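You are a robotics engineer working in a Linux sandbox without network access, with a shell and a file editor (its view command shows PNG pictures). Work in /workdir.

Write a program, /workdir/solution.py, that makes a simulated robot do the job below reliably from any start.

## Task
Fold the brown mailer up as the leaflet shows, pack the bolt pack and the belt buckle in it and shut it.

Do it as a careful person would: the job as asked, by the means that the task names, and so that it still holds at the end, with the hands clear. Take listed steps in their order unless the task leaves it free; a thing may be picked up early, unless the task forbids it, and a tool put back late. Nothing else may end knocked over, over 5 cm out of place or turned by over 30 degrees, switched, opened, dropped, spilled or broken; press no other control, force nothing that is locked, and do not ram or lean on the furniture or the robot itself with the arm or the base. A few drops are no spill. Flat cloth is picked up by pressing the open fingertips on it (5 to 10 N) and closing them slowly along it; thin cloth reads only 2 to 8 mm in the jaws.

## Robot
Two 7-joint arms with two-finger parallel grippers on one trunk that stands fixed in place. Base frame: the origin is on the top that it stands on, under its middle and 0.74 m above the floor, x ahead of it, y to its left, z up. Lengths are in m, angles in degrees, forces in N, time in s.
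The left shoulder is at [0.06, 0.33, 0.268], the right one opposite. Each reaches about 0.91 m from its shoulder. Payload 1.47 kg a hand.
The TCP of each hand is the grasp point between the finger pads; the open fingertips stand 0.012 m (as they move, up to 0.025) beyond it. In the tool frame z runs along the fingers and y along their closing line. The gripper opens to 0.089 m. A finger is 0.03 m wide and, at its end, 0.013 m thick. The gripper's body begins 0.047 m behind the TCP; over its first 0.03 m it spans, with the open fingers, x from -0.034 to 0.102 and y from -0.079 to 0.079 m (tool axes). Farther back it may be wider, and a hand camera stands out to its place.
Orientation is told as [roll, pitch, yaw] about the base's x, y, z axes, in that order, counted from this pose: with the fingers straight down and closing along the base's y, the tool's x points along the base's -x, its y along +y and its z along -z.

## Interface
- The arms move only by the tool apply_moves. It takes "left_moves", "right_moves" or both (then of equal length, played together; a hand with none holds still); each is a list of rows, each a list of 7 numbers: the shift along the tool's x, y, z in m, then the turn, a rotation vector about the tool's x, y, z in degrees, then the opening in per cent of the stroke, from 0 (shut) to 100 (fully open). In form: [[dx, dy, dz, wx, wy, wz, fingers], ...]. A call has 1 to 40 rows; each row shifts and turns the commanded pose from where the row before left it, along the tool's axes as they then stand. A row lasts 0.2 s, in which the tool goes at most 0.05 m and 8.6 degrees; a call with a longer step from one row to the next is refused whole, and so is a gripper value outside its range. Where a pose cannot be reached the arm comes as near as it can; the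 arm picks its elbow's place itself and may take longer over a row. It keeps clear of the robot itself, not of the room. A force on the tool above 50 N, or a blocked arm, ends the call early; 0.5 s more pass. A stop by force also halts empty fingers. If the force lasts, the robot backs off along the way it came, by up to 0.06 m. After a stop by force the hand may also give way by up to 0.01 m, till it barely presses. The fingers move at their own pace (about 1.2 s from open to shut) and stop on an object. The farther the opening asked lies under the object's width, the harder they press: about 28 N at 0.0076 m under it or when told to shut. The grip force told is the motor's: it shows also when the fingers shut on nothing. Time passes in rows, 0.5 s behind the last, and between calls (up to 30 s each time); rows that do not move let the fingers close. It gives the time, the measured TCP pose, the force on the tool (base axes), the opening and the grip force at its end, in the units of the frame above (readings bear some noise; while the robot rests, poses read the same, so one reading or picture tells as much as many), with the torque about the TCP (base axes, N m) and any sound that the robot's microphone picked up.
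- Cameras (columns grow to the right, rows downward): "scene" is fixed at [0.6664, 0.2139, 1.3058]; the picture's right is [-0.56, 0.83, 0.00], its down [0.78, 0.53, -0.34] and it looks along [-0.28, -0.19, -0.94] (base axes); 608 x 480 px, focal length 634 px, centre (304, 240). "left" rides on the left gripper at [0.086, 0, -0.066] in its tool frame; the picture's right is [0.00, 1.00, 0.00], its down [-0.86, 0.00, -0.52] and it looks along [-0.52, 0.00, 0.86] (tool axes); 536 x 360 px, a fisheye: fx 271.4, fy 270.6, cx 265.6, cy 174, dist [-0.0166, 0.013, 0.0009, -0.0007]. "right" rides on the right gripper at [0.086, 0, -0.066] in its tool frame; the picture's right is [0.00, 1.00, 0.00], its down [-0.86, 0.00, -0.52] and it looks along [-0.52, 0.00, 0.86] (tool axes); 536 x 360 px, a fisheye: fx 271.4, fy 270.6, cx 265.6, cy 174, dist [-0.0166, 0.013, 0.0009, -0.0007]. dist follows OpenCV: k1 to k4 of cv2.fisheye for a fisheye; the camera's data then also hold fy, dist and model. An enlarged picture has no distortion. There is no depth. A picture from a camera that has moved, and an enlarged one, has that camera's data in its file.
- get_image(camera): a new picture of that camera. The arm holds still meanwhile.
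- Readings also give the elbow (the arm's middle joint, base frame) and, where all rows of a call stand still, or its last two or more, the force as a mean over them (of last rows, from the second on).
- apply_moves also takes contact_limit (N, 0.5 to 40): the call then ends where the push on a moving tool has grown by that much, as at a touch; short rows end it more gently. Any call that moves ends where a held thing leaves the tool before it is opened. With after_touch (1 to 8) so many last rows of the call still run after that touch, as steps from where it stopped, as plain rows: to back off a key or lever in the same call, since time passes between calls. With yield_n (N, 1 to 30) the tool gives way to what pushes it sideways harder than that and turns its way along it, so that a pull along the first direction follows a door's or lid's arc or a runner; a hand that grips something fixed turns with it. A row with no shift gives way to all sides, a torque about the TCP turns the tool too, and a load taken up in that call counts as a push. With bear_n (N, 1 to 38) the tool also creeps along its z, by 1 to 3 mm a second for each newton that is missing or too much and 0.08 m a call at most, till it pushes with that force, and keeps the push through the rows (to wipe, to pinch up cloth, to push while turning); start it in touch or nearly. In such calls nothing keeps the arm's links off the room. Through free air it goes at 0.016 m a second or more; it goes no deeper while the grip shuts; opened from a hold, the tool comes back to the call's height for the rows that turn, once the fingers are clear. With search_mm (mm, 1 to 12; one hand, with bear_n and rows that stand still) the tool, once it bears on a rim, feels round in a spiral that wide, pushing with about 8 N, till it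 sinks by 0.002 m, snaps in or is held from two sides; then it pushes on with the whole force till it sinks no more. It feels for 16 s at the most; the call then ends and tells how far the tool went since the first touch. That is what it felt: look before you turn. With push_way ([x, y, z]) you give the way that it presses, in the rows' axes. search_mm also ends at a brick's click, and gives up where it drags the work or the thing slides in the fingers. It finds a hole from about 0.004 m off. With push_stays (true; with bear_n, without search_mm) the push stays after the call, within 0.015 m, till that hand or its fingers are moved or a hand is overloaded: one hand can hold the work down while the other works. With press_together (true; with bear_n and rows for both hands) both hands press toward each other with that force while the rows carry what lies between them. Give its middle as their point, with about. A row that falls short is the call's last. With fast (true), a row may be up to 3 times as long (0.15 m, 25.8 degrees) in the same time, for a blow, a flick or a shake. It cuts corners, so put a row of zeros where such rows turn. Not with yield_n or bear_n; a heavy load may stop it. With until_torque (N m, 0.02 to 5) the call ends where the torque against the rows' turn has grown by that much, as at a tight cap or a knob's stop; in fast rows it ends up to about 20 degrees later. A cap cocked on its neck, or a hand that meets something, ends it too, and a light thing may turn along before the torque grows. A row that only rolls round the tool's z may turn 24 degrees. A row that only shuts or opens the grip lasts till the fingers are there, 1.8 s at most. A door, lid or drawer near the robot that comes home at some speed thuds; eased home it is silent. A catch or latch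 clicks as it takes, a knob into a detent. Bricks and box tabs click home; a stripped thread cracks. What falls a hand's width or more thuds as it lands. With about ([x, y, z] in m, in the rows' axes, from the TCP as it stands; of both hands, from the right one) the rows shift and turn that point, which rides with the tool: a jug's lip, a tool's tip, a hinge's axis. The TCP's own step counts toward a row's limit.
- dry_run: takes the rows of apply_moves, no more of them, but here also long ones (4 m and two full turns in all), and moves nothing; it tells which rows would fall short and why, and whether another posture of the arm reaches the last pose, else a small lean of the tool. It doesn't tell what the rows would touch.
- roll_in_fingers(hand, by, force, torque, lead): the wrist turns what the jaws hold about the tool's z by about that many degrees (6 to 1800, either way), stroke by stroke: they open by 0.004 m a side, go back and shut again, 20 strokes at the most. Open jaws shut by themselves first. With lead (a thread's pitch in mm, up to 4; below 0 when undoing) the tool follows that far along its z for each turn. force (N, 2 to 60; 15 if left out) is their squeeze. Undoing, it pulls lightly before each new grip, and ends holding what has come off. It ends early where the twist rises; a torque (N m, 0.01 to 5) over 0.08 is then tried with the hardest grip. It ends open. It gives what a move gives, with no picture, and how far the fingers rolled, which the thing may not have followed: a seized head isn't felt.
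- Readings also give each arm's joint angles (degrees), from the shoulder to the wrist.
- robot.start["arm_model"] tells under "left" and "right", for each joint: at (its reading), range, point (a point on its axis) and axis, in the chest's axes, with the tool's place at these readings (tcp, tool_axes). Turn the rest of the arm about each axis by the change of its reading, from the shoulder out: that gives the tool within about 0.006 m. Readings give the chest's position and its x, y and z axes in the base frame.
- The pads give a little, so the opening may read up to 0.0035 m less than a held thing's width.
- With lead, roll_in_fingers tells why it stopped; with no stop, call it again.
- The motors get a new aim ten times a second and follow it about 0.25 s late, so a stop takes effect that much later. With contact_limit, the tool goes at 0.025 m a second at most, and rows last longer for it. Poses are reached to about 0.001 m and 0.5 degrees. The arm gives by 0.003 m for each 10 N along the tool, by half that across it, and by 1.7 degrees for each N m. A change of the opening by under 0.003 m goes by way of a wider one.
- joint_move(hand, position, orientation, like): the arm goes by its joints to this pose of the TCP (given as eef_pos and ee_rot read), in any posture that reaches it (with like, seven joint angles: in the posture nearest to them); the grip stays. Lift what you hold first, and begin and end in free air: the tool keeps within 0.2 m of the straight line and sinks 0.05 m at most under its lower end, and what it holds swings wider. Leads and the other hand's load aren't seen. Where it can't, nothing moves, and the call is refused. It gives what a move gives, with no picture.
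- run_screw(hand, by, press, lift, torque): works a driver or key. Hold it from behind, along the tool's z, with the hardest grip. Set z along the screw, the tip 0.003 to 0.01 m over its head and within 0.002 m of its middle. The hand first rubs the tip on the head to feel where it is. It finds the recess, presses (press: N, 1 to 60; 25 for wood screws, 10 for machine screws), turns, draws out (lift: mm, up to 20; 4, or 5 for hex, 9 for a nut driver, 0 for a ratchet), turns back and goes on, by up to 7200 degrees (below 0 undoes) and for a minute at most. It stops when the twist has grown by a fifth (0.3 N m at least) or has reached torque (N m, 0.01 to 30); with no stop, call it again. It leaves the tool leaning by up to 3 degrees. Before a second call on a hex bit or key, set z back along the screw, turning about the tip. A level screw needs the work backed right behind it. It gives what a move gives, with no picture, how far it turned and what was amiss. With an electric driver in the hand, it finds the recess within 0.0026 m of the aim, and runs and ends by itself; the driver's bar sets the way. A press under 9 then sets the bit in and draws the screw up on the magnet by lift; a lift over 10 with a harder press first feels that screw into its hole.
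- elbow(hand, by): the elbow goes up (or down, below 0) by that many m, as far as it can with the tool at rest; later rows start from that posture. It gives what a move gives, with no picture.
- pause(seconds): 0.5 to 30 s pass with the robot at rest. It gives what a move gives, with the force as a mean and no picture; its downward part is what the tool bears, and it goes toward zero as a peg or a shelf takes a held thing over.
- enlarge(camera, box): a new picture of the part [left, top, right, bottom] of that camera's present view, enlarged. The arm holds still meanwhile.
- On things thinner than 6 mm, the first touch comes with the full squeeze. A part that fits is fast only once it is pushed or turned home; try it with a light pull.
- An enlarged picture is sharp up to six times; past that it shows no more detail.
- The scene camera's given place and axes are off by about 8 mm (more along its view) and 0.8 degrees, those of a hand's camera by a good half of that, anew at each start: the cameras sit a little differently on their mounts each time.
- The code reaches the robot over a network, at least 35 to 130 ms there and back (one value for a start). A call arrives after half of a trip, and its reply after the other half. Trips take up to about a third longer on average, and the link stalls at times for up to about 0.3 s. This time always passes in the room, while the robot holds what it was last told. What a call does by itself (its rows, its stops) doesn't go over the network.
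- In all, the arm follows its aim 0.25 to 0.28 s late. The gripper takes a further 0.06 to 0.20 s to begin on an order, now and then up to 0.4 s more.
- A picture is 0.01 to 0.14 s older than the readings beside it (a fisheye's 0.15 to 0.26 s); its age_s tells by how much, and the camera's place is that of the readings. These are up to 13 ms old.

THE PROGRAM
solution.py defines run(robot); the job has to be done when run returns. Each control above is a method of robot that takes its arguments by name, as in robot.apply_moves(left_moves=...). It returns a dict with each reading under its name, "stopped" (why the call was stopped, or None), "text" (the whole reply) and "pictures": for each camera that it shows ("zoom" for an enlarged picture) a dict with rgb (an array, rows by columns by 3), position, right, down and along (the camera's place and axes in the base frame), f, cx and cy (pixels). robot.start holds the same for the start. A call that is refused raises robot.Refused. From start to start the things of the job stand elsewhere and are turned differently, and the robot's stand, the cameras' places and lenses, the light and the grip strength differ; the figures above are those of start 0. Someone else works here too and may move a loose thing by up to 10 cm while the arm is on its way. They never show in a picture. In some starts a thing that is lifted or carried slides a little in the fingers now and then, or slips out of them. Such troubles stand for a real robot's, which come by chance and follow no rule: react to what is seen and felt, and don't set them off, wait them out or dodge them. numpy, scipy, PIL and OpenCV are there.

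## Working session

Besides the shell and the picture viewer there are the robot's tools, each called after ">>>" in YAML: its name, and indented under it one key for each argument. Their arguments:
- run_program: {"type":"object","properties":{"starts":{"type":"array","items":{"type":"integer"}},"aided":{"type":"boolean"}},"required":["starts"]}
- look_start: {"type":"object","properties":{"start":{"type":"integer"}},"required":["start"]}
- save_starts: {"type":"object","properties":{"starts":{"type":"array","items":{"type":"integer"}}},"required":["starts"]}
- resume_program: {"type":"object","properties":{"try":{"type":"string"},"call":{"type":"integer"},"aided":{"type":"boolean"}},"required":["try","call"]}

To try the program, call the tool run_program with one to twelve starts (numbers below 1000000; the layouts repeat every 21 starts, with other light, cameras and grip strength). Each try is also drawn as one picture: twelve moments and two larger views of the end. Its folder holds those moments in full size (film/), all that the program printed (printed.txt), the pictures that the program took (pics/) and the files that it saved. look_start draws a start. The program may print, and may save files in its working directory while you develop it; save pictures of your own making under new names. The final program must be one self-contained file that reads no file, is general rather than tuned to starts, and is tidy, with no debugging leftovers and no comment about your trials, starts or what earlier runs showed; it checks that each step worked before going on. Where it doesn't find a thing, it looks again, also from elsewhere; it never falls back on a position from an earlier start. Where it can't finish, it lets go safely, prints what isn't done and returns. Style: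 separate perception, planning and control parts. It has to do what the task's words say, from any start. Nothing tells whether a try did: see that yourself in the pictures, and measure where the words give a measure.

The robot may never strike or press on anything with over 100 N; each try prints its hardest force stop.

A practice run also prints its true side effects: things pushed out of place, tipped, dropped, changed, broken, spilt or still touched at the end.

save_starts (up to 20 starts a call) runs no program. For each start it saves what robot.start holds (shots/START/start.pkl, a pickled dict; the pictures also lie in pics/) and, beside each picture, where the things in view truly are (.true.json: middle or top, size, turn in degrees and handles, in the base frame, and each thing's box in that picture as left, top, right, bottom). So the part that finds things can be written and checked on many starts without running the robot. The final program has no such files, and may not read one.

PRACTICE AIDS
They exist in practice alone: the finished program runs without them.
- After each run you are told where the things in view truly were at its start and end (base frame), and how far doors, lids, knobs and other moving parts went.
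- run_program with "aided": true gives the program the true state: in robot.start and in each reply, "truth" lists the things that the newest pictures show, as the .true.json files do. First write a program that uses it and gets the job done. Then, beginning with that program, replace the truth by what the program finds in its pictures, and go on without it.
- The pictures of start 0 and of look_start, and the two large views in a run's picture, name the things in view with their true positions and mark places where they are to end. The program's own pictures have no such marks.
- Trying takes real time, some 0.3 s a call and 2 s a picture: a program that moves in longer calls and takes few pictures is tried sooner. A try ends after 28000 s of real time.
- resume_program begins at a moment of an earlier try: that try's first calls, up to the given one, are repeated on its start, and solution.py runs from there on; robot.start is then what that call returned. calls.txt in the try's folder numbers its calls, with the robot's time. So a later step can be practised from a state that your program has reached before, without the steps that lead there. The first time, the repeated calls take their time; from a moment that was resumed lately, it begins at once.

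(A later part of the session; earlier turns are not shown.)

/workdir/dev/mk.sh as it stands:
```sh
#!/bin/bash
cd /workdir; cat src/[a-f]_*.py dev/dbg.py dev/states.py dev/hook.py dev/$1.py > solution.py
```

```bash
cd /workdir && python3 - <<'EOF'
from PIL import Image
names=['126_right','129_right','139_right','152_right','171_right','184_right','188_right','200_right','245_right']
W,H=536,360
im=Image.new('RGB',(W*3,H*3))
for i,n in enumerate(names):
    im.paste(Image.open(f'runs/080_start170/pics/{n}.png'),(i%3*W,i//3*H))
im.save('/tmp/m170.png')
EOF
cat dev/e0.py; cat dev/hook.py | head -60; cat dev/states.py | head -60
```

```text
import pickle, sys
NP = [0]; JOB = []
def true_pose(r):
    """Pose of the mailer from all pivots that ride with the floor."""
    m = truth(r, 'brown mailer')
    return np.array([*m['centre'][:2], m['yaw']]) if m else None
def _picture(self, arm):
    self.arms.wait(.5)
    reply = self.arms.robot.get_image(camera=arm); data = reply['pictures'][arm]; NP[0] += 1
    job = JOB[0]; self.last = reply
    pickle.dump(dict(arm=arm, data=data, reading={k: v for k, v in self.arms.reply.items() if k not in ('pictures', 'truth')}, truth=reply.get('truth', []),
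                     mount=self.mounts[arm].copy(), mailer=job.mailer.values.copy(), items=[(i.values.copy(), i.level) for i in job.items],
                     who=[sys._getframe(k).f_code.co_name for k in range(1, 6)]), open('p%02d.pkl' % NP[0], 'wb'))
    return Picture(data, self.mounts[arm], robot_spheres(self.arms.reply))
Eyes.picture = _picture
_init = Job.__init__
def _job(self, robot): _init(self, robot); JOB.append(self)
Job.__init__ = _job
def _wrap(cls, name, after):
    f = getattr(cls, name)
    def g(self, *a, **k):
        try: out = f(self, *a, **k)
        except BaseException as e:
            after(self, a, k, e); raise
        after(self, a, k, out); return out
    setattr(cls, name, g)
def _caller(n=3):
    f = sys._getframe(n); names = []
    while f and len(names) < 2:
        if f.f_code.co_name not in ('g', 'right', 'grip', '<genexpr>', '_predicting', '_dropping'): names.append(f.f_code.co_name)
        f = f.f_back
    return '<'.join(names)
NC = [0]; LAST = ['']
def _note(self, a, k, out):
    r = self.reply; NC[0] += 1
    if r['stopped']: trace('   STOP', r['stopped'][:160])
    for l in r['text'].splitlines():
        if 'heard' in l: trace('   ', l[:100])
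        elif ':' not in l and l.strip(): trace('   TEXT t%.0f' % r['t'], l[:160])
_wrap(Arms, 'note', _note)
def _changes(r):
    now = dict(w.split('=') for w in state(r).split() if '=' in w); old = LAST[0] or {}
    if not now: return ''
    LAST[0] = {**old, **now}; m = truth(r, 'brown mailer')
    things = ''
    for n in ('bolt pack', 'belt buckle'):
        t = truth(r, n)
        if t and LAST[0].get(n) != t['centre']: LAST[0][n] = t['centre']; things += f"{n[5:]}{t['centre']}y{t['yaw']:.0f}t{t['tilt']} "
    return things + (f"M{m['centre'][0]:.3f},{m['centre'][1]:.3f},{m['yaw']:.0f}" + (f" tilt{m['tilt']}" if m['tilt'] else '') if m else '') + ' ' + ' '.join(f'{k}={v}' for k, v in now.items() if abs(float(v) - float(old.get(k, 0))) > 1)
def _move(self, a, k, out):
    arm = a[0]; r = self.reply
    trace('  t%.0f %s %s %s F%s w%.4f %s %s' % (r['t'], arm[0], _caller(), sys._getframe(2).f_locals.get('name', '') if sys._getframe(2).f_code.co_name == 'right' else '', np.round(self.force(arm)).astype(int), self.opening(arm), _changes(r), out if out else ''))
_wrap(Arms, 'move', _move)
def _prepare(self, a, k, out):
    trace('  t%.0f %s prepare %s' % (self.reply['t'], a[0][0], _caller()), out if isinstance(out, BaseException) else np.round(self.joints(a[0])).astype(int))
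_wrap(Arms, 'prepare', _prepare)
KEY = lambda k: SHORT({'front': 'front wall', 'back': 'back wall', 'tuck': 'tuck flap'}.get(k, k)) if isinstance(k, str) else ('r' if k[1] > 0 else 'l') + SHORT({'outer': 'outer wall', 'top': 'wall top', 'inner': 'inner wall', 'wing': 'lid wing'}.get(k[0], k[0]))
def _found(self, a, k, out):
    M = a[0] if isinstance(a[0], Mailer) else a[1]; r = self.last; T = true_pose(r); tr = {SHORT(t['name']): t['now'] for t in r.get('truth', []) if 'now' in t and 'mailer' in t['name']}
    trace(' SEEN p%02d' % NP[0], M.values[:3].round(4), 'err', None if T is None else np.r_[(M.values[:2] - T[:2]) * 1000, wrap(M.values[2] - T[2])].round(1),
STATES = [{'t': 624.4, 'mailer': [0.2923957600612742, -0.0702394865726328, -59.33836921606784, 0.0, 89.89371777596129, 85.47258032385226, -39.14985025981237, 58.99917273475732, 90.0, 90.0, 90.0, 90.0, 90.0, 0.0, 90.0, 90.0, 90.0, 90.0, 90.0, 105.25820733099982], 'items': [[[0.31325645261411683, -0.09011056317955536, 29.11474644383874], 0.003], [[0.2740517111190465, 0.39756188187324687, 90.26749873057517], 0.0]], 'room': [0.3690427949366333, 0.5406682213013865], 'mounts': {'left': [0.0006176338745769295, 0.002136406526584027, -0.006986899060686097, -0.00373961576349102, -0.0016255550859140867, 0.0016598321989692477], 'right': [0.004452113325127489, -8.977066171593735e-05, -0.0024976614826936767, -0.005791430395239837, -0.001153589453276425, 0.0005361427756338008]}, 'shift': 0, 'bulge': [0.06, -0.02], 'side': 1, 'aim': {'left': [[0.45, 0.36, 0.2722647873224881], [[1.0, 0.0, -0.0], [0.0, -1.0, -0.0], [-0.0, 0.0, -1.0]], 0.052], 'right': [[0.31078225227571094, -0.089741026649644, 0.24001752190817133], [[0.7220946632969207, 0.691794259327227, -4.4215545904397986e-17], [0.691794259327227, -0.7220946632969207, -4.236018126768013e-17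], [-6.123233995736766e-17, 0.0, -1.0]], 0.03]}, 'hold': None, 'step': 13}, {'t': 595.3, 'mailer': [0.29156134085331104, -0.05124929607852851, -59.66361052249733, 0.0, 90.60353650649742, 85.06707277588379, -38.79391471806142, 58.78290210397869, 90.0, 90.0, 90.0, 90.0, 90.0, 0.0, 90.0, 90.0, 90.0, 90.0, 90.0, 106.5195081574189], 'items': [[[0.30913702574809787, -0.07125895546783419, 205.40796424523373], 0.003], [[0.251626949975443, 0.32745317518954076, 24.81603135841989], 0.0]], 'room': [0.3682284690839934, 0.4895279718918832], 'mounts': {'left': [0.004152729526885685, 0.002981511299795791, 0.0011967416793566025, -0.008382528426988878, 0.005775839002216552, 0.0010924106516734468], 'right': [-0.002082704545345297, 0.002802812546595348, -0.0040485477468628715, -0.006164651880227148, 0.003621783310112949, -0.0036577224636400217]}, 'shift': 0.02, 'bulge': [0.06, -0.05], 'side': 1, 'aim': {'left': [[0.45, 0.36, 0.2722647873224881], [[1.0, 0.0, -0.0], [0.0, -1.0, -0.0], [-0.0, 0.0, -1.0]], 0.052], 'right': [[0.3063959322317302, 0.017960577174635638, 0.22161398716461284], [[0.7494649413162128, -0.6618112892639537, 0.017553322781438296], [-0.6001067620972746, -0.6903076152559122, -0.4041624307191612], [0.2795964517353734, 0.2923717047227368, -0.914518786277521]], 0.03]}, 'hold': None, 'step': 13}, {'t': 255.6, 'mailer': [0.2954349414857064, -0.04520890434034296, -61.48055816347723, 0.0, 89.92950795351804, 81.88067077450131, -34.834375275643204, 0.0, 87.85651329298207, 88.57720105627118, 0.0, 0.0, 0.0, 0.0, 0.0, 0.0, 0.0, 0.0, 0.0, 0.0], 'items': [[[0.2815310566193889, -0.2816993616769457, 220.69961202735297], 0.0], [[0.251626949975443, 0.32745317518954076, 24.81603135841989], 0.0]], 'room': [0.3682284690839934, 0.4895279718918832], 'mounts': {'left': [0.004152729526885685, 0.002981511299795791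, 0.0011967416793566025, -0.008382528426988878, 0.005775839002216552, 0.0010924106516734468], 'right': [-0.002082704545345297, 0.002802812546595348, -0.0040485477468628715, -0.006164651880227148, 0.003621783310112949, -0.0036577224636400217]}, 'shift': 0.02, 'bulge': [0.06, -0.05], 'side': 1, 'aim': {'left': [[0.21856070758332766, -0.024771374523562796, 0.05195327749468842], [[-0.4463643993092761, 0.876490303960424, 0.18034292360010362], [0.8126676585164411, 0.4814195125494641, -0.32833904692869176], [-0.37460659341591207, -1.0373352600783203e-16, -0.9271838545667875]], 0.0], 'right': [[0.4033627904147572, -0.14803334183115177, 0.2599321078064546], [[-0.9252784340507828, -0.1312436369639016, -0.35585801555819857], [-0.2778830123855247, 0.8731389119102763, 0.40051151286284564], [0.2581488929050014, 0.46947156278589075, -0.8443669823171057]], 0.0]}, 'hold': [{'x': 0.29459500696739227, 'y': -0.04584099449978774, 'yaw': -61.221846279474796, 'side': 1, 'origin': [0.29459500696739227, -0.04584099449978774, 0.0], 'axes': [[0.4814195125494641, 0.8764903039604239, 0.0], [-0.8764903039604239, 0.4814195125494641, 0.0], [0.0, 0.0, 1.0]]}, {}], 'step': 5}, {'t': 332.9, 'fixed': [], 'mailer': [0.26467229349141397, -0.06647132951785442, -60.879050055068134, 0.0, 90.5517819783449, 86.06617073641276, -0.21586213844283403, 0.0, 87.77291432631155, 88.19873083993848, 0.0, 0.0, 0.0, 0.0, 0.0, 0.0, 0.0, 0.0, 0.0, 0.0], 'items': [[[0.2000831876508009, -0.40178655652529205, 232.3248454559541], 0.0], [[0.04354052768848886, 0.1965771863839885, 123.52362725745125], 0.0]], 'room': [0.3192068866975472, 0.3876769714759112], 'mounts': {'left': [-0.0009558043442453595, 0.0018778812787396757, 0.006845272173171542, -0.00014698241518862527, 0.003531557776172649, 0.0029424109657185307], 'right': [-0.0001966854538782906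, 0.0002887183126667365, -0.0006204719864188427, -0.011012432602574718, -0.00044987816062788644, 0.010060270849084393]}, 'shift': 0, 'bulge': [0.06, -0.02], 'side': 1, 'aim': {'left': [[0.18971385189960996, -0.047310625771875635, 0.05195327749468842], [[-0.4470053093809934, 0.8761102776660751, 0.18060186807747933], [0.81231530427201, 0.48211075632874323, -0.32819668657315726], [-0.374606593415912, -4.232535188855635e-17, -0.9271838545667875]], 0.0], 'right': [[0.39690839989796506, -0.18320409343629718, 0.24264445596344975], [[-0.4712584699122313, 0.7810858934419656, -0.40965873797827007], [0.5894930067575147, 0.6244235958593864, 0.5124384528097187], [0.6560590289905074, -1.2470160889477862e-16, -0.754709580222772]], 0.04]}, 'hold': [{'x': 0.26576474777704434, 'y': -0.06832026177557023, 'yaw': -61.176650186846615, 'side': 1, 'origin': [0.26576474777704434, -0.06832026177557023, 0.0], 'axes': [[0.48211075632874323, 0.8761102776660751, 0.0], [-0.8761102776660751, 0.48211075632874323, 0.0], [0.0, 0.0, 1.0]]}, {}], 'step': 6}, {'t': 501.0, 'fixed': [5, 8, 9, 2, 6, 7, 1], 'mailer': [0.2723992778826524, -0.08753905462606282, 147.564741224147, 0.0, 86.72003718689844, 85.0, -35.748914560881154, 0.0, 90.0, 90.0, 90.0, 90.0, 90.0, 0.0, 88.5773195306528, 88.1150356894782, 0.0, 0.0, 0.0, 0.0], 'items': [[[0.12130354867774608, -0.202006816882976, 46.640310102794835], 0.0], [[0.22018585459001974, 0.398382690845878, 142.52525369677605], 0.0]], 'room': [0.3668234428735947, 0.540044698706198], 'mounts': {'left': [-0.0013122977838634887, 0.0029805890497243298, -0.007138351068625394, -0.0016263845996198672, -0.0012607556763828637, 0.0021681748040185403], 'right': [0.003261201158757113, -0.0018146774213000374, -0.004504705102142369, -0.0034479840773338844, 0.000262259194237513, 0.00425326149017024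]}, 'shift': 0, 'bulge': [0.06, -0.02], 'side': -1, 'aim': {'left': [[0.2582498342862033, -0.009191635342577859, 0.05195327749468842], [[-0.7773142305609704, 0.545116348693041, 0.3140553348615077], [0.5054230773685868, 0.8383604036376998, -0.20420417839922056], [-0.37460659341591207, 3.0531306112520624e-17, -0.9271838545667875]], 0.0], 'right': [[0.43335076901741587, -0.1546835269107381, 0.23038090268885847], [[-0.6910039069356244, 0.21219613851200353, -0.6910039069356245], [0.15004532848343752, 0.9772270968411563, 0.1500453284834377], [0.7071067811865477, 1.313604730983555e-16, -0.7071067811865475]], 0.0]}, 'hold': [{'x': 0.2736207040944045, 'y': -0.08657948923521036, 'yaw': 146.96738514794419, 'side': -1, 'origin': [0.2736207040944045, -0.08657948923521036, 0.0], 'axes': [[0.8383604036376997, -0.545116348693041, 0.0], [-0.545116348693041, -0.8383604036376997, 0.0], [-0.0, 0.0, 1.0]]}, {}], 'step': 10}, {'t': 486.7, 'fixed': [7, 8, 2, 5, 6, 1, 9], 'mailer': [0.2773470312406903, -0.0827766559999172, 147.3087601229156, 0.0, 89.16226995626869, 85.0, -35.42927814208487, 0.0, 90.0, 90.0, 90.0, 90.0, 90.0, 0.0, 87.87436126050055, 88.62727766852619, 0.0, 0.0, 0.0, 0.0], 'items': [[[0.19596011998528995, -0.31653724084652723, 158.91472130600565], 0.0], [[0.2742905032001861, 0.3945104145954642, 89.24470123013037], 0.0]], 'room': [0.36903027538309197, 0.5410886849514307], 'mounts': {'left': [0.0007161081330069488, 0.0021766952188815645, -0.006971726455360693, -0.003538997124028409, -0.0024331672350571426, 0.0031935123123191466], 'right': [0.004405023663780346, -1.4407701056287645e-05, -0.0024911424999505363, -0.005735145126797291, -0.001662439210249087, 0.0012590075432868588]}, 'shift': 0, 'bulge': [0.06, -0.02], 'side': -1, 'aim': {'left': [[0.2627885785167893, -0.004626040251324017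, 0.05195327749468842], [[-0.7796911756157753, 0.5411532039360878, 0.31501568300101807], [0.5017485135366286, 0.8409240214607425, -0.20271955824260415], [-0.3746065934159121, 4.024160985677761e-17, -0.9271838545667875]], 0.0], 'right': [[0.43958683617708977, -0.14910365613621096, 0.23038090268885847], [[-0.6894400538944989, 0.22213694913701534, -0.6894400538944988], [0.15707454308687463, 0.9750154746608379, 0.15707454308687485], [0.7071067811865476, 1.5208407997365382e-16, -0.7071067811865475]], 0.0]}, 'hold': [{'x': 0.2785245488286578, 'y': -0.08194048138046947, 'yaw': 147.23782301208152, 'side': -1, 'origin': [0.2785245488286578, -0.08194048138046947, 0.0], 'axes': [[0.8409240214607424, -0.5411532039360878, 0.0], [-0.5411532039360878, -0.8409240214607424, 0.0], [-0.0, 0.0, 1.0]]}, {}], 'step': 10}, {'t': 981.7, 'fixed': [8, 9, 2, 5, 15, 11, 1, 7, 6, 13, 12, 14], 'mailer': [0.29157542263349695, -0.07444749767387547, -59.34855933212469, 0.0, 90.0, 85.0, -33.457707254556865, 59.25594229947574, 90.0, 90.0, 90.0, 90.0, 90.0, 0.0, 90.0, 90.0, 90.0, 90.0, 90.0, 93.79070663931414], 'items': [[[0.3137333595539699, -0.08871075689236015, 209.53480108455477], 0.003], [[0.27813869862825774, 0.23076712857743759, 142.51713462462095], 0.0]], 'room': [0.3687471794471278, 0.5402139142864834], 'mounts': {'left': [-0.004106795700326004, -0.0029656997391702632, -0.011058314674098062, -0.0002724483385099665, 0.002228549875170853, -0.0015535259050504149], 'right': [-0.002946062836702466, -0.0008390684966760666, 0.006691803831589553, -0.002000379783322026, 0.007196763598713508, -0.006093647085186788]}, 'shift': 0, 'bulge': [0.06, -0.02], 'side': 1, 'aim': {'left': [[0.45, 0.28, 0.2742972123608725], [[1.0, 0.0, -0.0], [0.0, -1.0, -0.0], [-0.0, 0.0, -1.0]], 0.035], 'right': [[0.3290327748455388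, -0.12826448685546799, 0.2894833129240507], [[0.1735289630701229, -0.9842509561538011, -0.03373061348591823], [-0.966167493894926, -0.176776851737801, 0.18780393614211052], [-0.19080899537654492, 0.0, -0.981627183447664]], 0.0697]}, 'hold': None, 'step': 15}, {'t': 760.5, 'fixed': [14, 1, 7, 2, 8, 13, 12, 15, 6, 9, 11, 5], 'mailer': [0.2905836889353901, -0.06930084770226667, -60.39510559545206, 0.0, 90.0, 85.0, -32.29787080840894, 58.8298992544399, 90.0, 90.0, 90.0, 90.0, 90.0, 0.0, 90.0, 90.0, 90.0, 90.0, 90.0, 92.14262192896149], 'items': [[[0.2920443004495321, -0.2994965779093005, 87.4624713090721], 0.0], [[0.2624061914621561, 0.32371110607154785, 239.70440551662355], 0.0]], 'room': [0.36828448301212413, 0.4403990062069343], 'mounts': {'left': [-0.002916041713668563, 0.0026116048160048683, 0.003388294376663644, -0.0051743023093986235, 0.00562865390109129, 0.00924880041964584], 'right': [0.0009216372990889091, 0.0007945019590194467, -0.00028904049180846186, -0.003492506805456244, 0.003086381292062914, 0.002064659302893722]}, 'shift': 0, 'bulge': [0.06, -0.02], 'side': 1, 'aim': {'left': [[0.45, 0.28, 0.26847799587798826], [[1.0, 0.0, -0.0], [0.0, -1.0, -0.0], [-0.0, 0.0, -1.0]], 0.0698], 'right': [[0.3470036883001856, -0.23490064030607197, 0.23038090268885847], [[-0.11761266010920934, 0.9860702431186488, -0.11761266010920911], [0.6972569556354641, 0.16632941903322077, 0.6972569556354641], [0.7071067811865475, 1.5835558630064128e-16, -0.7071067811865475]], 0.052]}, 'hold': None, 'step': 14}, {'t': 827.7, 'fixed': [9, 8, 15, 14, 6, 13, 12, 7, 2, 11, 1, 5], 'mailer': [0.291650294973735, -0.07062349549050027, -60.2301256233932, 0.0, 90.0, 85.0, -31.86741156659114, 59.23024085195082, 90.0, 90.0, 90.0, 90.0, 90.0, 0.0, 90.0, 90.0, 90.0, 90.0, 90.0, 94.42480280732222], 'items':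 [[[0.292059664354336, -0.302167074742306, 299.62204408540504], 0.0], [[0.20249189439150114, 0.3527388019290053, 109.38217877665446], 0.0]], 'room': [0.36958884837725775, 0.4385578728051695], 'mounts': {'left': [-0.00035797077762188506, -0.0018173604848584078, 0.005737017753409626, 0.004613356617785906, 0.0021209088549314424, -0.009753136923593576], 'right': [0.003395212752484512, 0.0025613076707062896, 0.004262002132793916, -0.004586730422351348, -0.001857909207571595, 0.00173907827841364]}, 'shift': 0, 'bulge': [0.06, -0.02], 'side': 1, 'aim': {'left': [[0.45, 0.36, 0.26842448326421053], [[1.0, 0.0, -0.0], [0.0, -1.0, -0.0], [-0.0, 0.0, -1.0]], 0.07], 'right': [[0.3489803668095469, -0.2353194366207885, 0.23038090268885844], [[-0.12087216272501408, 0.9852816046980458, -0.12087216272501453], [0.6966993040603514, 0.17093905183908292, 0.6966993040603514], [0.7071067811865479, -2.486503004970299e-16, -0.7071067811865477]], 0.03]}, 'hold': None, 'step': 14}, {'t': 844.1, 'fixed': [7, 9, 13, 15, 12, 6, 11, 5, 1, 14, 2, 8], 'mailer': [0.287676492376047, -0.066319664960716, -60.93642631351923, 0.0, 90.0, 85.0, -31.95833825953111, 58.60912819547071, 90.0, 90.0, 90.0, 90.0, 90.0, 0.0, 90.0, 90.0, 90.0, 90.0, 90.0, 92.52764528746678], 'items': [[[0.3035734420560542, -0.10090658336156526, 28.553866754268327], 0.003], [[0.2624115367143677, 0.3592153529944874, 9.048478353631124], 0.0]], 'room': [0.3677305637766864, 0.5413283504705845], 'mounts': {'left': [0.0007129271032815087, -0.0007834598315137354, 0.006368083225525068, 0.003843414057334337, -0.004249063242161893, -0.0032953895209316534], 'right': [-0.004244440156567524, 0.00043192950941834627, 0.0022146884566535126, -0.012657135011616704, 0.0020334118325524963, -0.00029662393053120107]}, 'shift': 0, 'bulge': [0.06, -0.02], 'side':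 1, 'aim': {'left': [[0.45, 0.28, 0.2685312436635644], [[1.0, 0.0, -0.0], [0.0, -1.0, -0.0], [-0.0, 0.0, -1.0]], 0.0696], 'right': [[0.3255473348222124, -0.12264470461913764, 0.2894833129240507], [[0.15413313983406426, -0.9875957405731981, -0.02996044736931262], [-0.9694508252037783, -0.15701800279482783, 0.18844215109692677], [-0.19080899537654492, 6.938893903907228e-18, -0.981627183447664]], 0.03]}, 'hold': None, 'step': 15}, {'t': 1072.0, 'fixed': [11, 2, 5, 14, 9, 8, 12, 15, 1, 6, 13, 7], 'mailer': [0.2916033031505992, -0.07194681153284403, -59.20431698909242, 0.0, 90.0, 85.0, -31.556310972372682, 58.661856907859175, 90.0, 90.0, 90.0, 90.0, 90.0, 0.0, 90.0, 90.0, 90.0, 90.0, 90.0, 93.97543500273974], 'items': [[[0.3124819865310917, -0.0886278845812851, 209.50175981143138], 0.003], [[0.2895356221142867, 0.20027677560615387, 341.2268855376983], 0.0]], 'room': [0.37091181996641376, 0.5417578414246252], 'mounts': {'left': [0.001383049121903194, -0.00016591200342251606, 0.003926222542472567, 0.0007914590857696381, 0.0010984866699570973, -0.0032701934536029484], 'right': [0.000898481805670152, 0.004327792807885238, -0.0027789862226065935, -0.0005845849519864159, -0.0045755399623864145, 0.006219161424430622]}, 'shift': 0, 'bulge': [0.06, 0.01], 'side': 1, 'aim': {'left': [[0.45, 0.28, 0.27209963403653553], [[1.0, 0.0, -0.0], [0.0, -1.0, -0.0], [-0.0, 0.0, -1.0]], 0.053], 'right': [[0.3289391144346566, -0.12611603341224248, 0.2894833129240507], [[0.16999308170606406, -0.9848911066627999, -0.033043307773298176], [-0.966795883036057, -0.17317479036085326, 0.18792608261762236], [-0.19080899537654492, 0.0, -0.981627183447664]], 0.0703]}, 'hold': None, 'step': 15}, {'t': 774.7, 'fixed': [9, 1, 12, 11, 13, 6, 5, 7, 8, 14, 15, 2], 'mailer': [0.28616482898613116, -0.030269984409627807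, -60.745886652417965, 0.0, 90.0, 85.0, -34.07567413685461, 60.3247878223145, 90.0, 90.0, 90.0, 90.0, 90.0, 0.0, 90.0, 90.0, 90.0, 90.0, 90.0, 95.00850950158281], 'items': [[[0.2884310111930261, -0.25916995348305355, 351.1864631879779], 0.0], [[0.18946778342054602, 0.3735483997688578, 315.97913697437934], 0.0]], 'room': [0.3676132637869371, 0.539493729996409], 'mounts': {'left': [0.004640427385287525, -0.0025902911287537527, -0.002329111199916565, 0.004619884738296621, 0.002607558742115878, -0.008663263283835052], 'right': [0.006420759389478855, 0.0020326537807570603, -0.0023623495441664317, -0.001309592129498723, 0.0018103187493896135, 0.003676443009511897]}, 'shift': 0.04, 'bulge': [0.06, -0.02], 'side': 1, 'aim': {'left': [[0.45, 0.36, 0.2685312436635644], [[1.0, 0.0, -0.0], [0.0, -1.0, -0.0], [-0.0, 0.0, -1.0]], 0.0696], 'right': [[0.3418020954269894, -0.1962901672428275, 0.2303809026888584], [[-0.11386639053465346, 0.9869492845193314, -0.11386639053465387], [0.6978785317708304, 0.1610313937925786, 0.6978785317708306], [0.707106781186548, -2.5160888683770844e-16, -0.7071067811865477]], 0.03]}, 'hold': None, 'step': 14}, {'t': 791.0, 'fixed': [1, 12, 11, 6, 2, 5, 15, 13, 9, 14, 8, 7], 'mailer': [0.2922779335946264, -0.02780281392949905, -60.72280244409481, 0.0, 90.0, 85.0, -31.55248838753274, 58.74410951695661, 90.0, 90.0, 90.0, 90.0, 90.0, 0.0, 90.0, 90.0, 90.0, 90.0, 90.0, 96.35559806290915], 'items': [[[0.31112309937887994, -0.048636691216050035, 30.186257402967023], 0.003], [[0.28090794939031016, -0.0008640377981176024, 209.1999019691919], 0.003]], 'room': [0.36810047888393227, 0.4905303001383919], 'mounts': {'left': [0.005597324644965099, -0.005791909849759373, -0.006847703405696746, 0.0019301704704736036, 0.005242980266613364, 0.0030947824185279162], 'right': [0.0025304332591857457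, 0.002929931442940343, -0.004747502136734137, -0.008102500932486276, 0.0003433549527997641, 0.006000083992814797]}, 'shift': 0.04, 'bulge': [0.03, -0.05], 'side': 1, 'aim': {'left': [[0.45, 0.36, 0.27209963403653553], [[1.0, 0.0, -0.0], [0.0, -1.0, -0.0], [-0.0, 0.0, -1.0]], 0.053], 'right': [[0.2871913573675911, 0.008839688886357153, 0.24001752190817133], [[0.5569013697453051, 0.8305786322653641, -3.410037399496823e-17], [0.8305786322653641, -0.5569013697453051, -5.0858273172198237e-17], [-6.123233995736766e-17, 0.0, -1.0]], 0.052]}, 'hold': None, 'step': 16}, {'t': 908.3, 'fixed': [9, 11, 2, 5, 8, 13, 14, 7, 1, 12, 6, 15], 'mailer': [0.2916359986991601, -0.07028442938147295, -60.32417299762165, 0.0, 90.0, 85.0, -34.27155474159999, 60.804371036808185, 90.0, 90.0, 90.0, 90.0, 90.0, 0.0, 90.0, 90.0, 90.0, 90.0, 90.0, 92.66598688398776], 'items': [[[0.31087939813010024, -0.09099859521096601, 210.31827993822117], 0.003], [[0.2823590872352966, -0.0438926098415196, 209.69938937090137], 0.003]], 'room': [0.36800191807129284, 0.489813797823784], 'mounts': {'left': [0.00398599646443844, -0.003911610140516548, 0.009250651151695747, 0.004970275575173715, -0.001298545600949124, 0.002505339862652215], 'right': [-0.0032431982959806355, 0.0025784004421726746, -0.0026905661246974235, -0.00015190218581803838, 0.0008228022375222649, -0.006640123410169249]}, 'shift': 0, 'bulge': [0.06, -0.02], 'side': 1, 'aim': {'left': [[0.45, 0.28, 0.2722647873224881], [[1.0, 0.0, -0.0], [0.0, -1.0, -0.0], [-0.0, 0.0, -1.0]], 0.052], 'right': [[0.28766760184197854, -0.03432423042391042, 0.24001752190817133], [[0.6100889890551636, 0.7923329006381399, -3.7357176382072536e-17], [0.7923329006381399, -0.6100889890551636, -4.851639753128179e-17], [-6.123233995736766e-17, 0.0, -1.0]], 0.053]}, 'hold': None, 'step':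 16}]
```

View /tmp/m170.png

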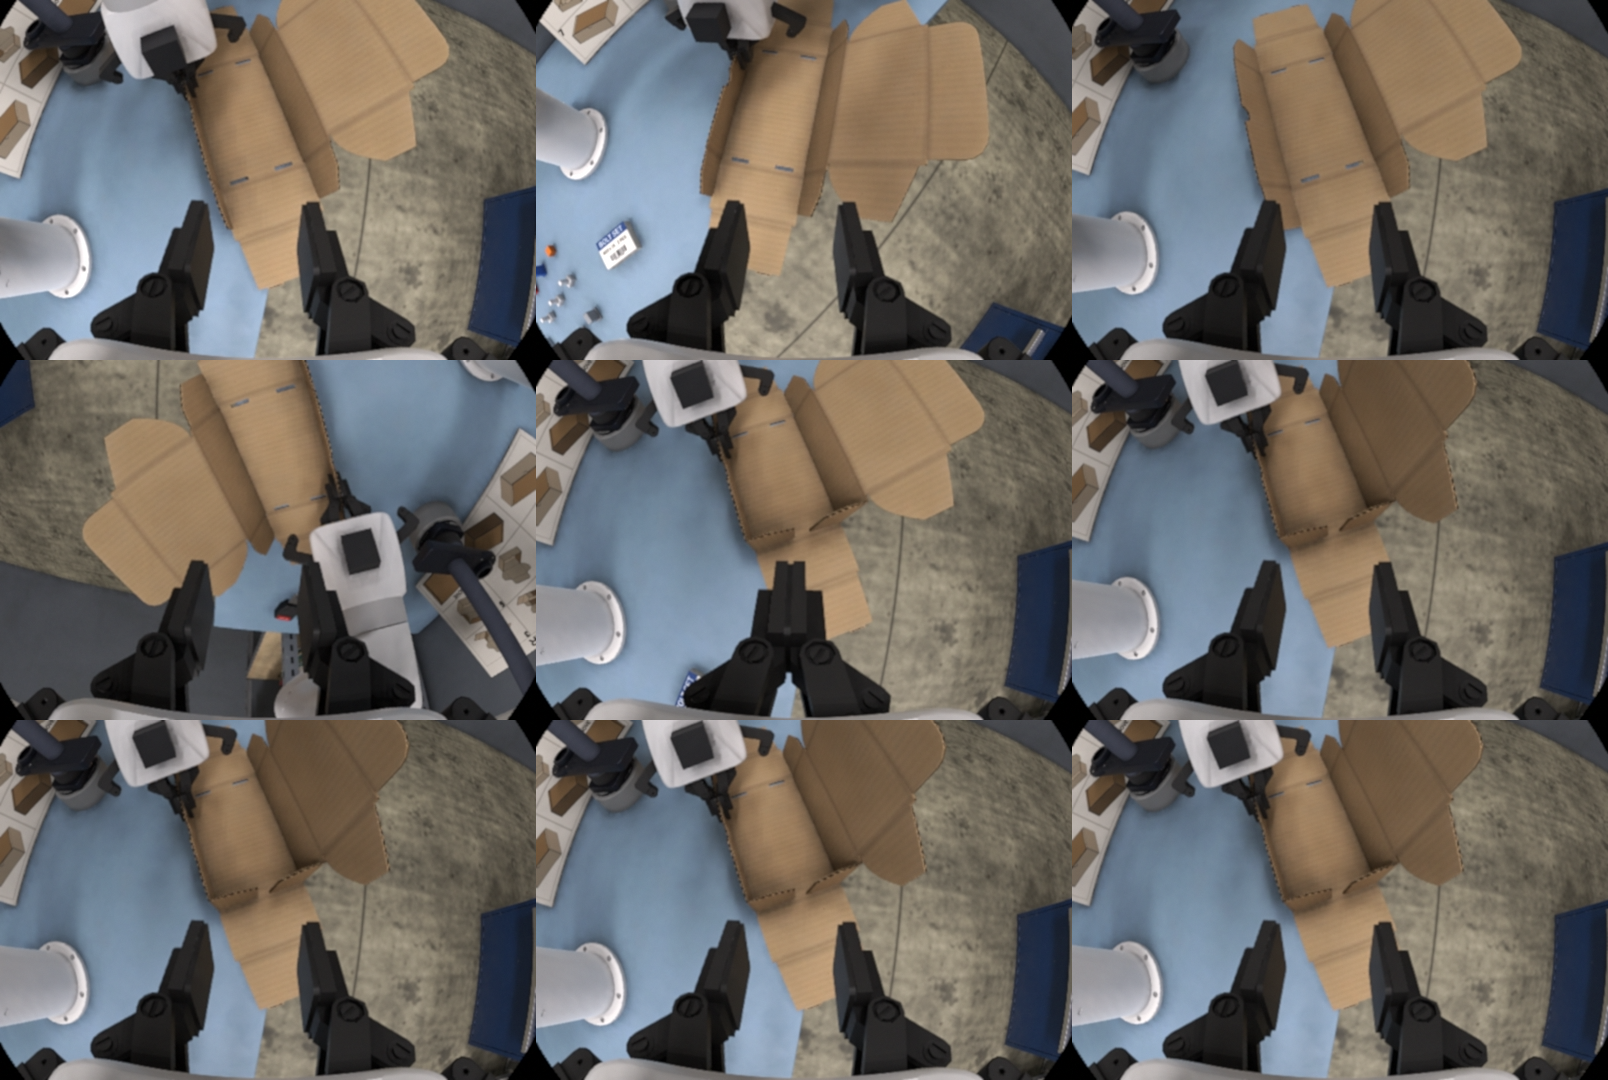

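```bash
cd /workdir; for d in runs/079_start*; do echo "$d: $(grep -A0 -E 'SEEN' $d/printed.txt | grep -E 'back' | head -2 | cut -c1-150 | tr '\n' '|')"; done; sed -n 84,113p runs/080_start170/calls.txt | tr '\n' ';'; echo; grep -n -A16 'raise_back_wall' runs/079_start150/printed.txt | head -30 | cut -c1-190; sed -n 1,30p dev/off.py | cut -c1-200; tail -n 32 dev/e0.py | cut -c1-220
```

```text
runs/079_start150: 
runs/079_start152: 
runs/079_start153: 
runs/079_start154: 
runs/079_start156: 
runs/079_start157: 
runs/079_start158: 
runs/079_start160: 
runs/079_start163: 
runs/079_start164: 
runs/079_start165: 
runs/079_start168: 
84 153.8 s pause;85 153.9 s get_image;86 157.7 s joint_move;87 158.8 s apply_moves;88 158.9 s dry_run;89 162.1 s apply_moves;90 163.7 s apply_moves;91 167.2 s apply_moves;92 168.2 s apply_moves;93 171.0 s apply_moves;94 181.6 s pause;95 184.1 s apply_moves;96 186.5 s apply_moves;97 187.6 s apply_moves;98 189.4 s joint_move;99 191.1 s joint_move;100 192.2 s pause;101 192.2 s get_image;102 195.0 s joint_move;103 196.1 s pause;104 196.2 s get_image;105 197.5 s apply_moves;106 199.0 s apply_moves;107 200.4 s apply_moves;108 203.2 s joint_move;109 204.6 s joint_move;110 206.8 s joint_move;111 208.2 s joint_move;112 209.3 s pause;113 209.3 s get_image;
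# offline helpers
import sys,pickle,json,glob,os
os.chdir('/tmp')
for f in sorted(glob.glob('/workdir/src/[a-f]_*.py'))+['/workdir/dev/dbg.py']: exec(compile(open(f).read(),f,'exec'))
trace=print
CORNER={0:(.37,.49),1:(.32,.39),3:(.32,.39),6:(.32,.39),5:(.37,.39),10:(.37,.39),**{k:(.37,.44) for k in(2,4,7,8,18)},**{k:(.37,.49) for k in(13,15,16)},**{k:(.37,.54) for k in(9,11,12,14,17,19,20)}}
def start(s):
    r=pickle.load(open(f'/workdir/shots/{s}/start.pkl','rb')); T={}
    for f in glob.glob(f'/workdir/shots/{s}/pics/*.true.json')+glob.glob(f'/workdir/shots/{(s+21)%42}/pics/*.true.json'):
        for t in json.load(open(f))['things']: T.setdefault(t['name'],t)
    r['truth']=list(T.values()); return r
def why(room,arm,path,now,other):
    b=best_postures(room,arm,[path],now,other,AT_WORK)
    if not b:
        seeds=np.random.default_rng(0).uniform(JOINT_LOW,JOINT_HIGH,(100,7))
        print('unreachable at',[i for i,h in enumerate(path) if not solve(arm,h,seeds,40)[1].any()],'of',len(path)); return
    for c,p,q in b[:1]:
        T=follow(arm,q,path)[0][:,0]; C=spheres(arm,T); out={}
        for i,box in enumerate(room.fixed): out['fix%d'%i]=np.where(LINK>=2,box_gap(C,*box)-RADIUS,1)
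        near=(LINK>=3)&(LINK<7); out['table']=np.where(near,box_gap(C,*room.table)-RADIUS,1)
        out['handtable']=np.where((LINK==7)&~FINGER,box_gap(C,(-1,-2,-.04),(room.front,room.end,-.008))-RADIUS,1)
        for i,(n,ax,o,box) in enumerate(room.work): out['work%d'%i]=np.where(near,box_gap((C-o)@ax,*box)-RADIUS,1)
        d=lambda a,ra,b,rb:(np.linalg.norm(a[:,:,None]-b[:,None],axis=-1)-ra[:,None]-rb).min(2)
        out['self']=np.where(LINK>=5,d(C,RADIUS,C[:,LINK<=2],RADIUS[LINK<=2]),1); m=(LINK==3)|(LINK==4); out['self2']=np.where(LINK==7,d(C,RADIUS,C[:,m],RADIUS[m]),1)
        if other is not None: out['other']=np.where(LINK>=2,d(C,RADIUS,spheres(OTHER[arm],other),RADIUS),1)
        print('  why %.3f'%c,np.round(T[0]),np.round(T[-1]),'J6min %.0f J4 %.0f-%.0f lim %.0f'%(np.abs(T[:,5]).min(),T[:,3].min(),T[:,3].max(),np.minimum(T-JOINT_LOW,JOINT_HIGH-T).min()),' '.join('%s=
WHY=False
_prep=Arms.prepare
def prep(s,arm,path,*a,**k):
    try: return _prep(s,arm,path,*a,**k)
```

```bash
cd /workdir && grep -n "def find_mailer" -A34 src/e_control.py; grep -n "def move" -A36 src/e_control.py; grep -n "def feel" -A8 src/e_control.py; cat dev/hook.py | cut -c1-200 | head -40
```

```text
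243:    def find_mailer(self, mailer, azimuth, folds):
244-        """Sees where the mailer is and how these folds stand. A fold that isn't as expected is seen from a second side too."""
245-        target, expected, good = mailer.frame.to_base((0, .03, .02)), {key: mailer[key] for key in folds}, []
246-        bearings = [(azimuth + a, e) for a, e in ((0, 62), (30, 66), (-30, 66), (0, 48), (70, 70), (-70, 70))]
247-        for picture in self.pictures('right', target, bearings, .36):
248-            if locate_mailer(mailer, good + [picture], expected):
249-                if good or all(abs(mailer[key] - angle) < 15 for key, angle in expected.items()):
250-                    return
251-                good.append(picture)
252-        if not good:
253-            raise Trouble('the mailer is not found')
254-
255-    def find_item(self, item, box, *likely):
256-        """Looks for the item round the likely places and then all along the table. Tells whether it is found."""
257-        along_table = sorted(((.2, y) for y in (-.4, -.17, -.04, .09, .2, .38)), key=lambda place: abs(place[1] - likely[0][1]))
258-        for middle in (*likely, *along_table):
259-            arm = 'left' if middle[1] > box.y + .05 else 'right'
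260-            away = np.degrees(np.arctan2(middle[1] - SHOULDER[arm][1], middle[0] - SHOULDER[arm][0]))
261-            bearings = [(away + a, e) for a, e in ((0, 73), (60, 73), (-60, 73), (0, 55), (90, 55), (-90, 55))]
262-            self.arms.park(OTHER[arm])
263-            for picture in islice(self.pictures(arm, (*middle[:2], 0), bearings, .32), 2):
264-                if locate_item(item, picture, middle, .16, box):
265-                    return True
266-        return False
47:    def move(self, arm, path, step=.012, swing=5, carrying=False, **options):
48-        """Takes the hand along the path. Tells whether a touch, where one was asked for, ended the move.
49-
50-        Card may slide out of the fingers, unless the hand is carrying."""
51-        hands = between([self.aim[arm]] + list(path), step, swing)
52-        while hands:
53-            batch, hands = hands[:40], hands[40:]
54-            self.note(self.robot.apply_moves(**self.rows(arm, batch), **options))
55-            self.aim[arm] = batch[-1]
56-            stopped = self.reply['stopped'] or ''
57-            short = 'out of reach' in self.reply['text']
58-            if stopped or short:
59-                self.aim[arm] = self.measured(arm)
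60-            if short or 'blocked' in stopped:
61-                self.shunned[arm].append(self.begun[arm])
62-            if 'changed by as much' in stopped:
63-                return True
64-            if 'left the tool' in stopped and not carrying:
65-                row = re.search(r'row (\d+)', stopped)
66-                hands = between([self.aim[arm]] + batch[int(row[1]) - 1 if row else -1:] + hands, step, swing)
67-            elif stopped or short:
68-                raise Trouble(f'the {arm} arm did not get through: {stopped or "it fell short"}')
69-        return False
70-
71-    def reach(self, arm, path, limit=5.):
72-        """Takes the hand along a path that should be free, and stops if it meets something."""
73-        if self.move(arm, path, step=.005, contact_limit=limit):
74-            raise Trouble(f'the {arm} hand has met something in its way')
75-
76-    def grip(self, arm, width):
77-        if abs(width - self.aim[arm].width) > .001:
78-            self.move(arm, [self.aim[arm].opened(width)])
79-
80-    def postures(self, arm, paths, other, at, margin):
81-        """Yields the index of a path and a posture to begin it in, the most comfortable first."""
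82-        for score, index, first in best_postures(self.room, arm, paths, self.joints(arm), other, at):
83-            if score > margin and (len(paths[index]) == 1 or all(np.abs(first - bad).max() > 20 for bad in self.shunned[arm])):
178:    def feel(self, arm, what, low, high):
179-        """Checks by the opening that the shut fingers hold what they should."""
180-        if self.opening(arm) > high:
181-            self.wait(1)
182-        if not low < self.opening(arm) < high:
183-            raise Trouble(f'the {arm} hand has not got {what}')
184-
185-    def in_work(self, arm):
186-        return self.room.depth_in_work(self.aim[arm].p) > .008
import pickle, sys
NP = [0]; JOB = []
def true_pose(r):
    """Pose of the mailer from all pivots that ride with the floor."""
    m = truth(r, 'brown mailer')
    return np.array([*m['centre'][:2], m['yaw']]) if m else None
def _picture(self, arm):
    self.arms.wait(.5)
    reply = self.arms.robot.get_image(camera=arm); data = reply['pictures'][arm]; NP[0] += 1
    job = JOB[0]; self.last = reply
    pickle.dump(dict(arm=arm, data=data, reading={k: v for k, v in self.arms.reply.items() if k not in ('pictures', 'truth')}, truth=reply.get('truth', []),
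                     mount=self.mounts[arm].copy(), mailer=job.mailer.values.copy(), items=[(i.values.copy(), i.level) for i in job.items],
                     who=[sys._getframe(k).f_code.co_name for k in range(1, 6)]), open('p%02d.pkl' % NP[0], 'wb'))
    return Picture(data, self.mounts[arm], robot_spheres(self.arms.reply))
Eyes.picture = _picture
_init = Job.__init__
def _job(self, robot): _init(self, robot); JOB.append(self)
Job.__init__ = _job
def _wrap(cls, name, after):
    f = getattr(cls, name)
    def g(self, *a, **k):
        try: out = f(self, *a, **k)
        except BaseException as e:
            after(self, a, k, e); raise
        after(self, a, k, out); return out
    setattr(cls, name, g)
def _caller(n=3):
    f = sys._getframe(n); names = []
    while f and len(names) < 2:
        if f.f_code.co_name not in ('g', 'right', 'grip', '<genexpr>', '_predicting', '_dropping'): names.append(f.f_code.co_name)
        f = f.f_back
    return '<'.join(names)
NC = [0]; LAST = ['']
def _note(self, a, k, out):
    r = self.reply; NC[0] += 1
    if r['stopped']: trace('   STOP', r['stopped'][:160])
    for l in r['text'].splitlines():
        if 'heard' in l: trace('   ', l[:100])
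        elif ':' not in l and l.strip(): trace('   TEXT t%.0f' % r['t'], l[:160])
_wrap(Arms, 'note', _note)
```

```bash
cd /workdir && ls runs/079_start150 | tr '\n' ' ' | cut -c1-400; echo; cat dev/dbg.py | cut -c1-200 | head -20; echo ---; cat dev/e0.py | cut -c1-200; echo ---; sed -n 52,90p dev/hook.py | cut -c1-260
```

```text
calls.txt film film.png joints.txt log.txt p01.pkl p02.pkl p03.pkl p04.pkl p05.pkl p06.pkl p07.pkl p08.pkl p09.pkl p10.pkl p11.pkl p12.pkl p13.pkl p14.pkl p15.pkl p16.pkl p17.pkl p18.pkl p19.pkl p20.pkl p21.pkl p22.pkl p23.pkl p24.pkl p25.pkl p26.pkl p27.pkl p28.pkl p29.pkl p30.pkl p31.pkl p32.pkl p33.pkl p34.pkl p35.pkl p36.pkl p37.pkl p38.pkl p39.pkl p40.pkl p41.pkl p42.pkl p43.pkl p44.pkl p45.p



LOG = open('log.txt', 'w')
np.set_printoptions(precision=4, suppress=True, linewidth=200)
def trace(*a):
    print(*a, file=LOG, flush=True)
def truth(r, name):
    for t in r.get('truth', []):
        if t['name'] == name: return t
SHORT = lambda n: ''.join(w[0] for w in n.replace('brown mailer ', '').split())
def state(r):
    m = truth(r, 'brown mailer')
    return 't%.0f ' % r.get('t', 0) + (f"M{m['centre']} y{m['yaw']:.0f} t{m['tilt']} " if m else '') + ' '.join(f"{SHORT(t['name'])}={t['now']:.0f}" for t in sorted(r.get('truth', []), key=lambda t: t
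def true_frame(r):
    m = truth(r, 'brown mailer'); return Frame(*m['centre'][:2], m['yaw'])
CAM = {}
def zoom(robot, X, rad):
    if not CAM: CAM.update(robot.start['pictures']['scene'] if 'scene' in robot.start.get('pictures', {}) else robot.get_image(camera='scene')['pictures']['scene'])
    p = CAM; d = np.array(X) - p['position']; z = d @ p['along']
    c = np.array([p['cx'] + p['f'] * (d @ p['right']) / z, p['cy'] + p['f'] * (d @ p['down']) / z]); h = min(239, rad * p['f'] / np.linalg.norm(d)); w = h * 608 / 480
---

---
    trace('  t%.0f %s %s %s F%s w%.4f %s %s' % (r['t'], arm[0], _caller(), sys._getframe(2).f_locals.get('name', '') if sys._getframe(2).f_code.co_name == 'right' else '', np.round(self.force(arm)).astype(int), self.opening(arm), _changes(r), out if out else '
_wrap(Arms, 'move', _move)
def _prepare(self, a, k, out):
    trace('  t%.0f %s prepare %s' % (self.reply['t'], a[0][0], _caller()), out if isinstance(out, BaseException) else np.round(self.joints(a[0])).astype(int))
_wrap(Arms, 'prepare', _prepare)
KEY = lambda k: SHORT({'front': 'front wall', 'back': 'back wall', 'tuck': 'tuck flap'}.get(k, k)) if isinstance(k, str) else ('r' if k[1] > 0 else 'l') + SHORT({'outer': 'outer wall', 'top': 'wall top', 'inner': 'inner wall', 'wing': 'lid wing'}.get(k[0], k[0
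def _found(self, a, k, out):
    M = a[0] if isinstance(a[0], Mailer) else a[1]; r = self.last; T = true_pose(r); tr = {SHORT(t['name']): t['now'] for t in r.get('truth', []) if 'now' in t and 'mailer' in t['name']}
    trace(' SEEN p%02d' % NP[0], M.values[:3].round(4), 'err', None if T is None else np.r_[(M.values[:2] - T[:2]) * 1000, wrap(M.values[2] - T[2])].round(1),
          ' '.join('%s=%.0f/%s' % (KEY(k), M[k], '%.0f' % tr[KEY(k)] if KEY(k) in tr else '?') for k in PANELS if k != 'floor' and (M[k] or abs(tr.get(KEY(k), 0)) > 2)), out if isinstance(out, BaseException) else '')
_wrap(Eyes, 'find_mailer', _found); _wrap(Eyes, 'calibrate', _found)
def _item(self, a, k, out):
    it = a[0]; t = truth(self.last, it.name)
    trace(' SEEN p%02d' % NP[0], it.name, it.values.round(4), it.level, [i for i, s in enumerate(it.shapes) if s[2] is it.marks], 'err', t and np.r_[(it.values[:2] - t['centre'][:2]) * 1000, wrap(it.values[2] - t['yaw'])].round(1), out)
_wrap(Eyes, 'find_item', _item)
_fit = fit
def fit(body, pictures, folds=(), mount=None):
    q = _fit(body, pictures, folds, mount); trace('   fit p%02d %s %.2f' % (NP[0], body.name, q), '' if mount is None else (mount * 1000).round(1)); return q
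_steps = Job.steps; STOP = [99]; FIRST = [0]
def steps(self):
    def logged(i, name, step):
        def f(*a):
            trace('STEP %d %s t%.0f' % (i, name, self.arms.reply['t']), 'room %.3f %.3f' % (self.room.front, self.room.end) if i == 1 else '')
            pickle.dump(dict(t=self.arms.reply['t'], fixed=[self.mailer.keys.index(k) for k in self.mailer.fixed], mailer=self.mailer.values, items=[(it.values, it.level) for it in self.items], room=(self.room.front, self.room.end), mounts=self.eyes.mounts,
                             free_half=self.free_half, shift=self.shift, bulge=self.bulge, side=self.side, aim={h: (a.p, a.R, a.width) for h, a in self.arms.aim.items()},
                             hold=self.hold and (self.hold.args[0].__dict__, self.hold.keywords)), open('s%02d_%d.pkl' % (i, self.arms.reply['t']), 'wb'))
            try: step(*a)
            except BaseException as e: trace('TROUBLE', repr(e)); raise
        return f
    return [(name, folds, logged(i, name, step), *a) for i, (name, folds, step, *a) in enumerate(_steps(self))][FIRST[0]:STOP[0]]
Job.steps = steps
def _restore(self, robot):
    _job(self, robot)
    t = robot.start.get('t', 0)
    if t < 1: return
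    s = min(STATES, key=lambda s: abs(s['t'] - t) + 50 * np.linalg.norm(np.subtract(s['aim']['right'][0], robot.start['right_eef_pos'])))
    trace('RESUMED at', t, 'state', s['t'], s['step'])
    self.mailer.values[:] = s['mailer']; self.mailer.fixed = {self.mailer.keys[i] for i in s['fixed']} if 'fixed' in s else {k for k in PANELS if self.mailer[k] == 90 and k != 'front'}
    for it, (v, l) in zip(self.items, s['items']): it.values[:] = v; it.level = l
```

```bash
cd /workdir && for d in runs/079_start*; do echo "$d: $(awk '/^STEP 3/,/^STEP 6/' $d/log.txt | grep SEEN | awk '{o=""; for(i=1;i<=NF;i++) if($i ~ /^(bw|l)=/) o=o" "$i; printf "%s |", o}')"; done; awk '/^STEP 3/,/^STEP 4/' runs/079_start150/log.txt | cut -c1-170 | tail -22
cat > dev/e_bw.py <<'EOF'
STOP[0] = 6
EOF
sh dev/mk.sh e_bw
```

```text
runs/079_start150:  | bw=80/? l=-37/? | bw=74/? l=-32/? | bw=76/? l=-35/? | bw=72/? l=-37/? | bw=85/? l=-2/? |
runs/079_start152:  | bw=81/? l=-36/? | bw=76/? l=-32/? | bw=76/? l=-34/? | bw=73/? l=-37/? | bw=87/? l=-2/? |
runs/079_start153:  | bw=74/? l=-31/? | bw=72/? l=-29/? | bw=73/? l=-34/? | bw=71/? l=-35/? | bw=82/? l=0/? |
runs/079_start154:  | bw=75/? l=-31/? | bw=75/? l=-31/? | bw=75/? l=-35/? | bw=71/? l=-37/? | bw=87/? l=-1/? |
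runs/079_start156:  | bw=76/? l=-34/? | bw=75/? l=-33/? | bw=74/? l=-35/? | bw=73/? l=-37/? | bw=86/? l=-1/? |
runs/079_start157:  | bw=75/? l=-31/? | bw=73/? l=-31/? | bw=75/? l=-35/? | bw=72/? l=-36/? | bw=84/? l=-2/? |
runs/079_start158:  | bw=81/? l=-36/? | bw=73/? l=-30/? | bw=75/? l=-34/? | bw=71/? l=-35/? | bw=86/? l=-0/? |
runs/079_start160:  | bw=76/? l=-32/? | bw=74/? l=-30/? | bw=72/? l=-32/? | bw=72/? l=-35/? | bw=84/? l=-1/? |
runs/079_start163:  | bw=75/? l=-33/? | bw=71/? l=-30/? | bw=72/? l=-32/? | bw=70/? l=-32/? | bw=83/? l=-1/? |
runs/079_start164:  | bw=77/? l=-34/? | bw=75/? l=-32/? | bw=73/? l=-34/? | bw=69/? l=-39/? | bw=86/? l=-3/? |
runs/079_start165:  | bw=77/? l=-35/? | bw=76/? l=-35/? | bw=76/? l=-37/? | bw=73/? l=-38/? | bw=87/? l=-1/? |
runs/079_start168:  | bw=75/? l=-34/? | bw=72/? l=-29/? | bw=70/? l=-31/? | bw=71/? l=-33/? | bw=82/? l=-2/? |
  t212 l take_hold<raise_back_wall  F[0 0 3] w0.0029  
  t215 r prepare pictures<find_mailer [-12 -46  32 139  33  83  88]
   fit p20 mailer 0.95 
   fit p20 mailer 0.95 
   fit p20 mailer 0.95 
 SEEN p20 [  0.2587  -0.0693 -59.6085] err None fw=89/? 
  t221 r go_to<prepare  F[0 0 0] w0.0399  
  t221 r prepare raise_back_wall<f [-26  64  31  86  41  94 -48]
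  t224 r pinch<raise_back_wall  F[ 0  0 -1] w0.0399  
  t226 r pinch<raise_back_wall  F[-2  1  0] w0.0031  
  t229 r raise_back_wall<f  F[3 1 1] w0.0031  
  t230 l raise_back_wall<f  F[-4 -1  2] w0.0032  
  t233 r raise_back_wall<f  F[ 6 -2 29] w0.0031  
  t246 r raise_back_wall<f  F[-1  1  1] w0.0027  
  t248 r raise_back_wall<f  F[0 1 1] w0.0399  
  t249 l raise_back_wall<f  F[0 0 0] w0.0028  
  t253 r prepare pictures<find_mailer [ -34  -32   18  150   46   90 -134]
   fit p21 mailer 0.84 
   fit p21 mailer 0.84 
   fit p21 mailer 0.84 
 SEEN p21 [  0.2627  -0.0709 -59.4259] err None fw=86/? bw=80/? l=-37/? 
STEP 4 folding the first ears t254 
```

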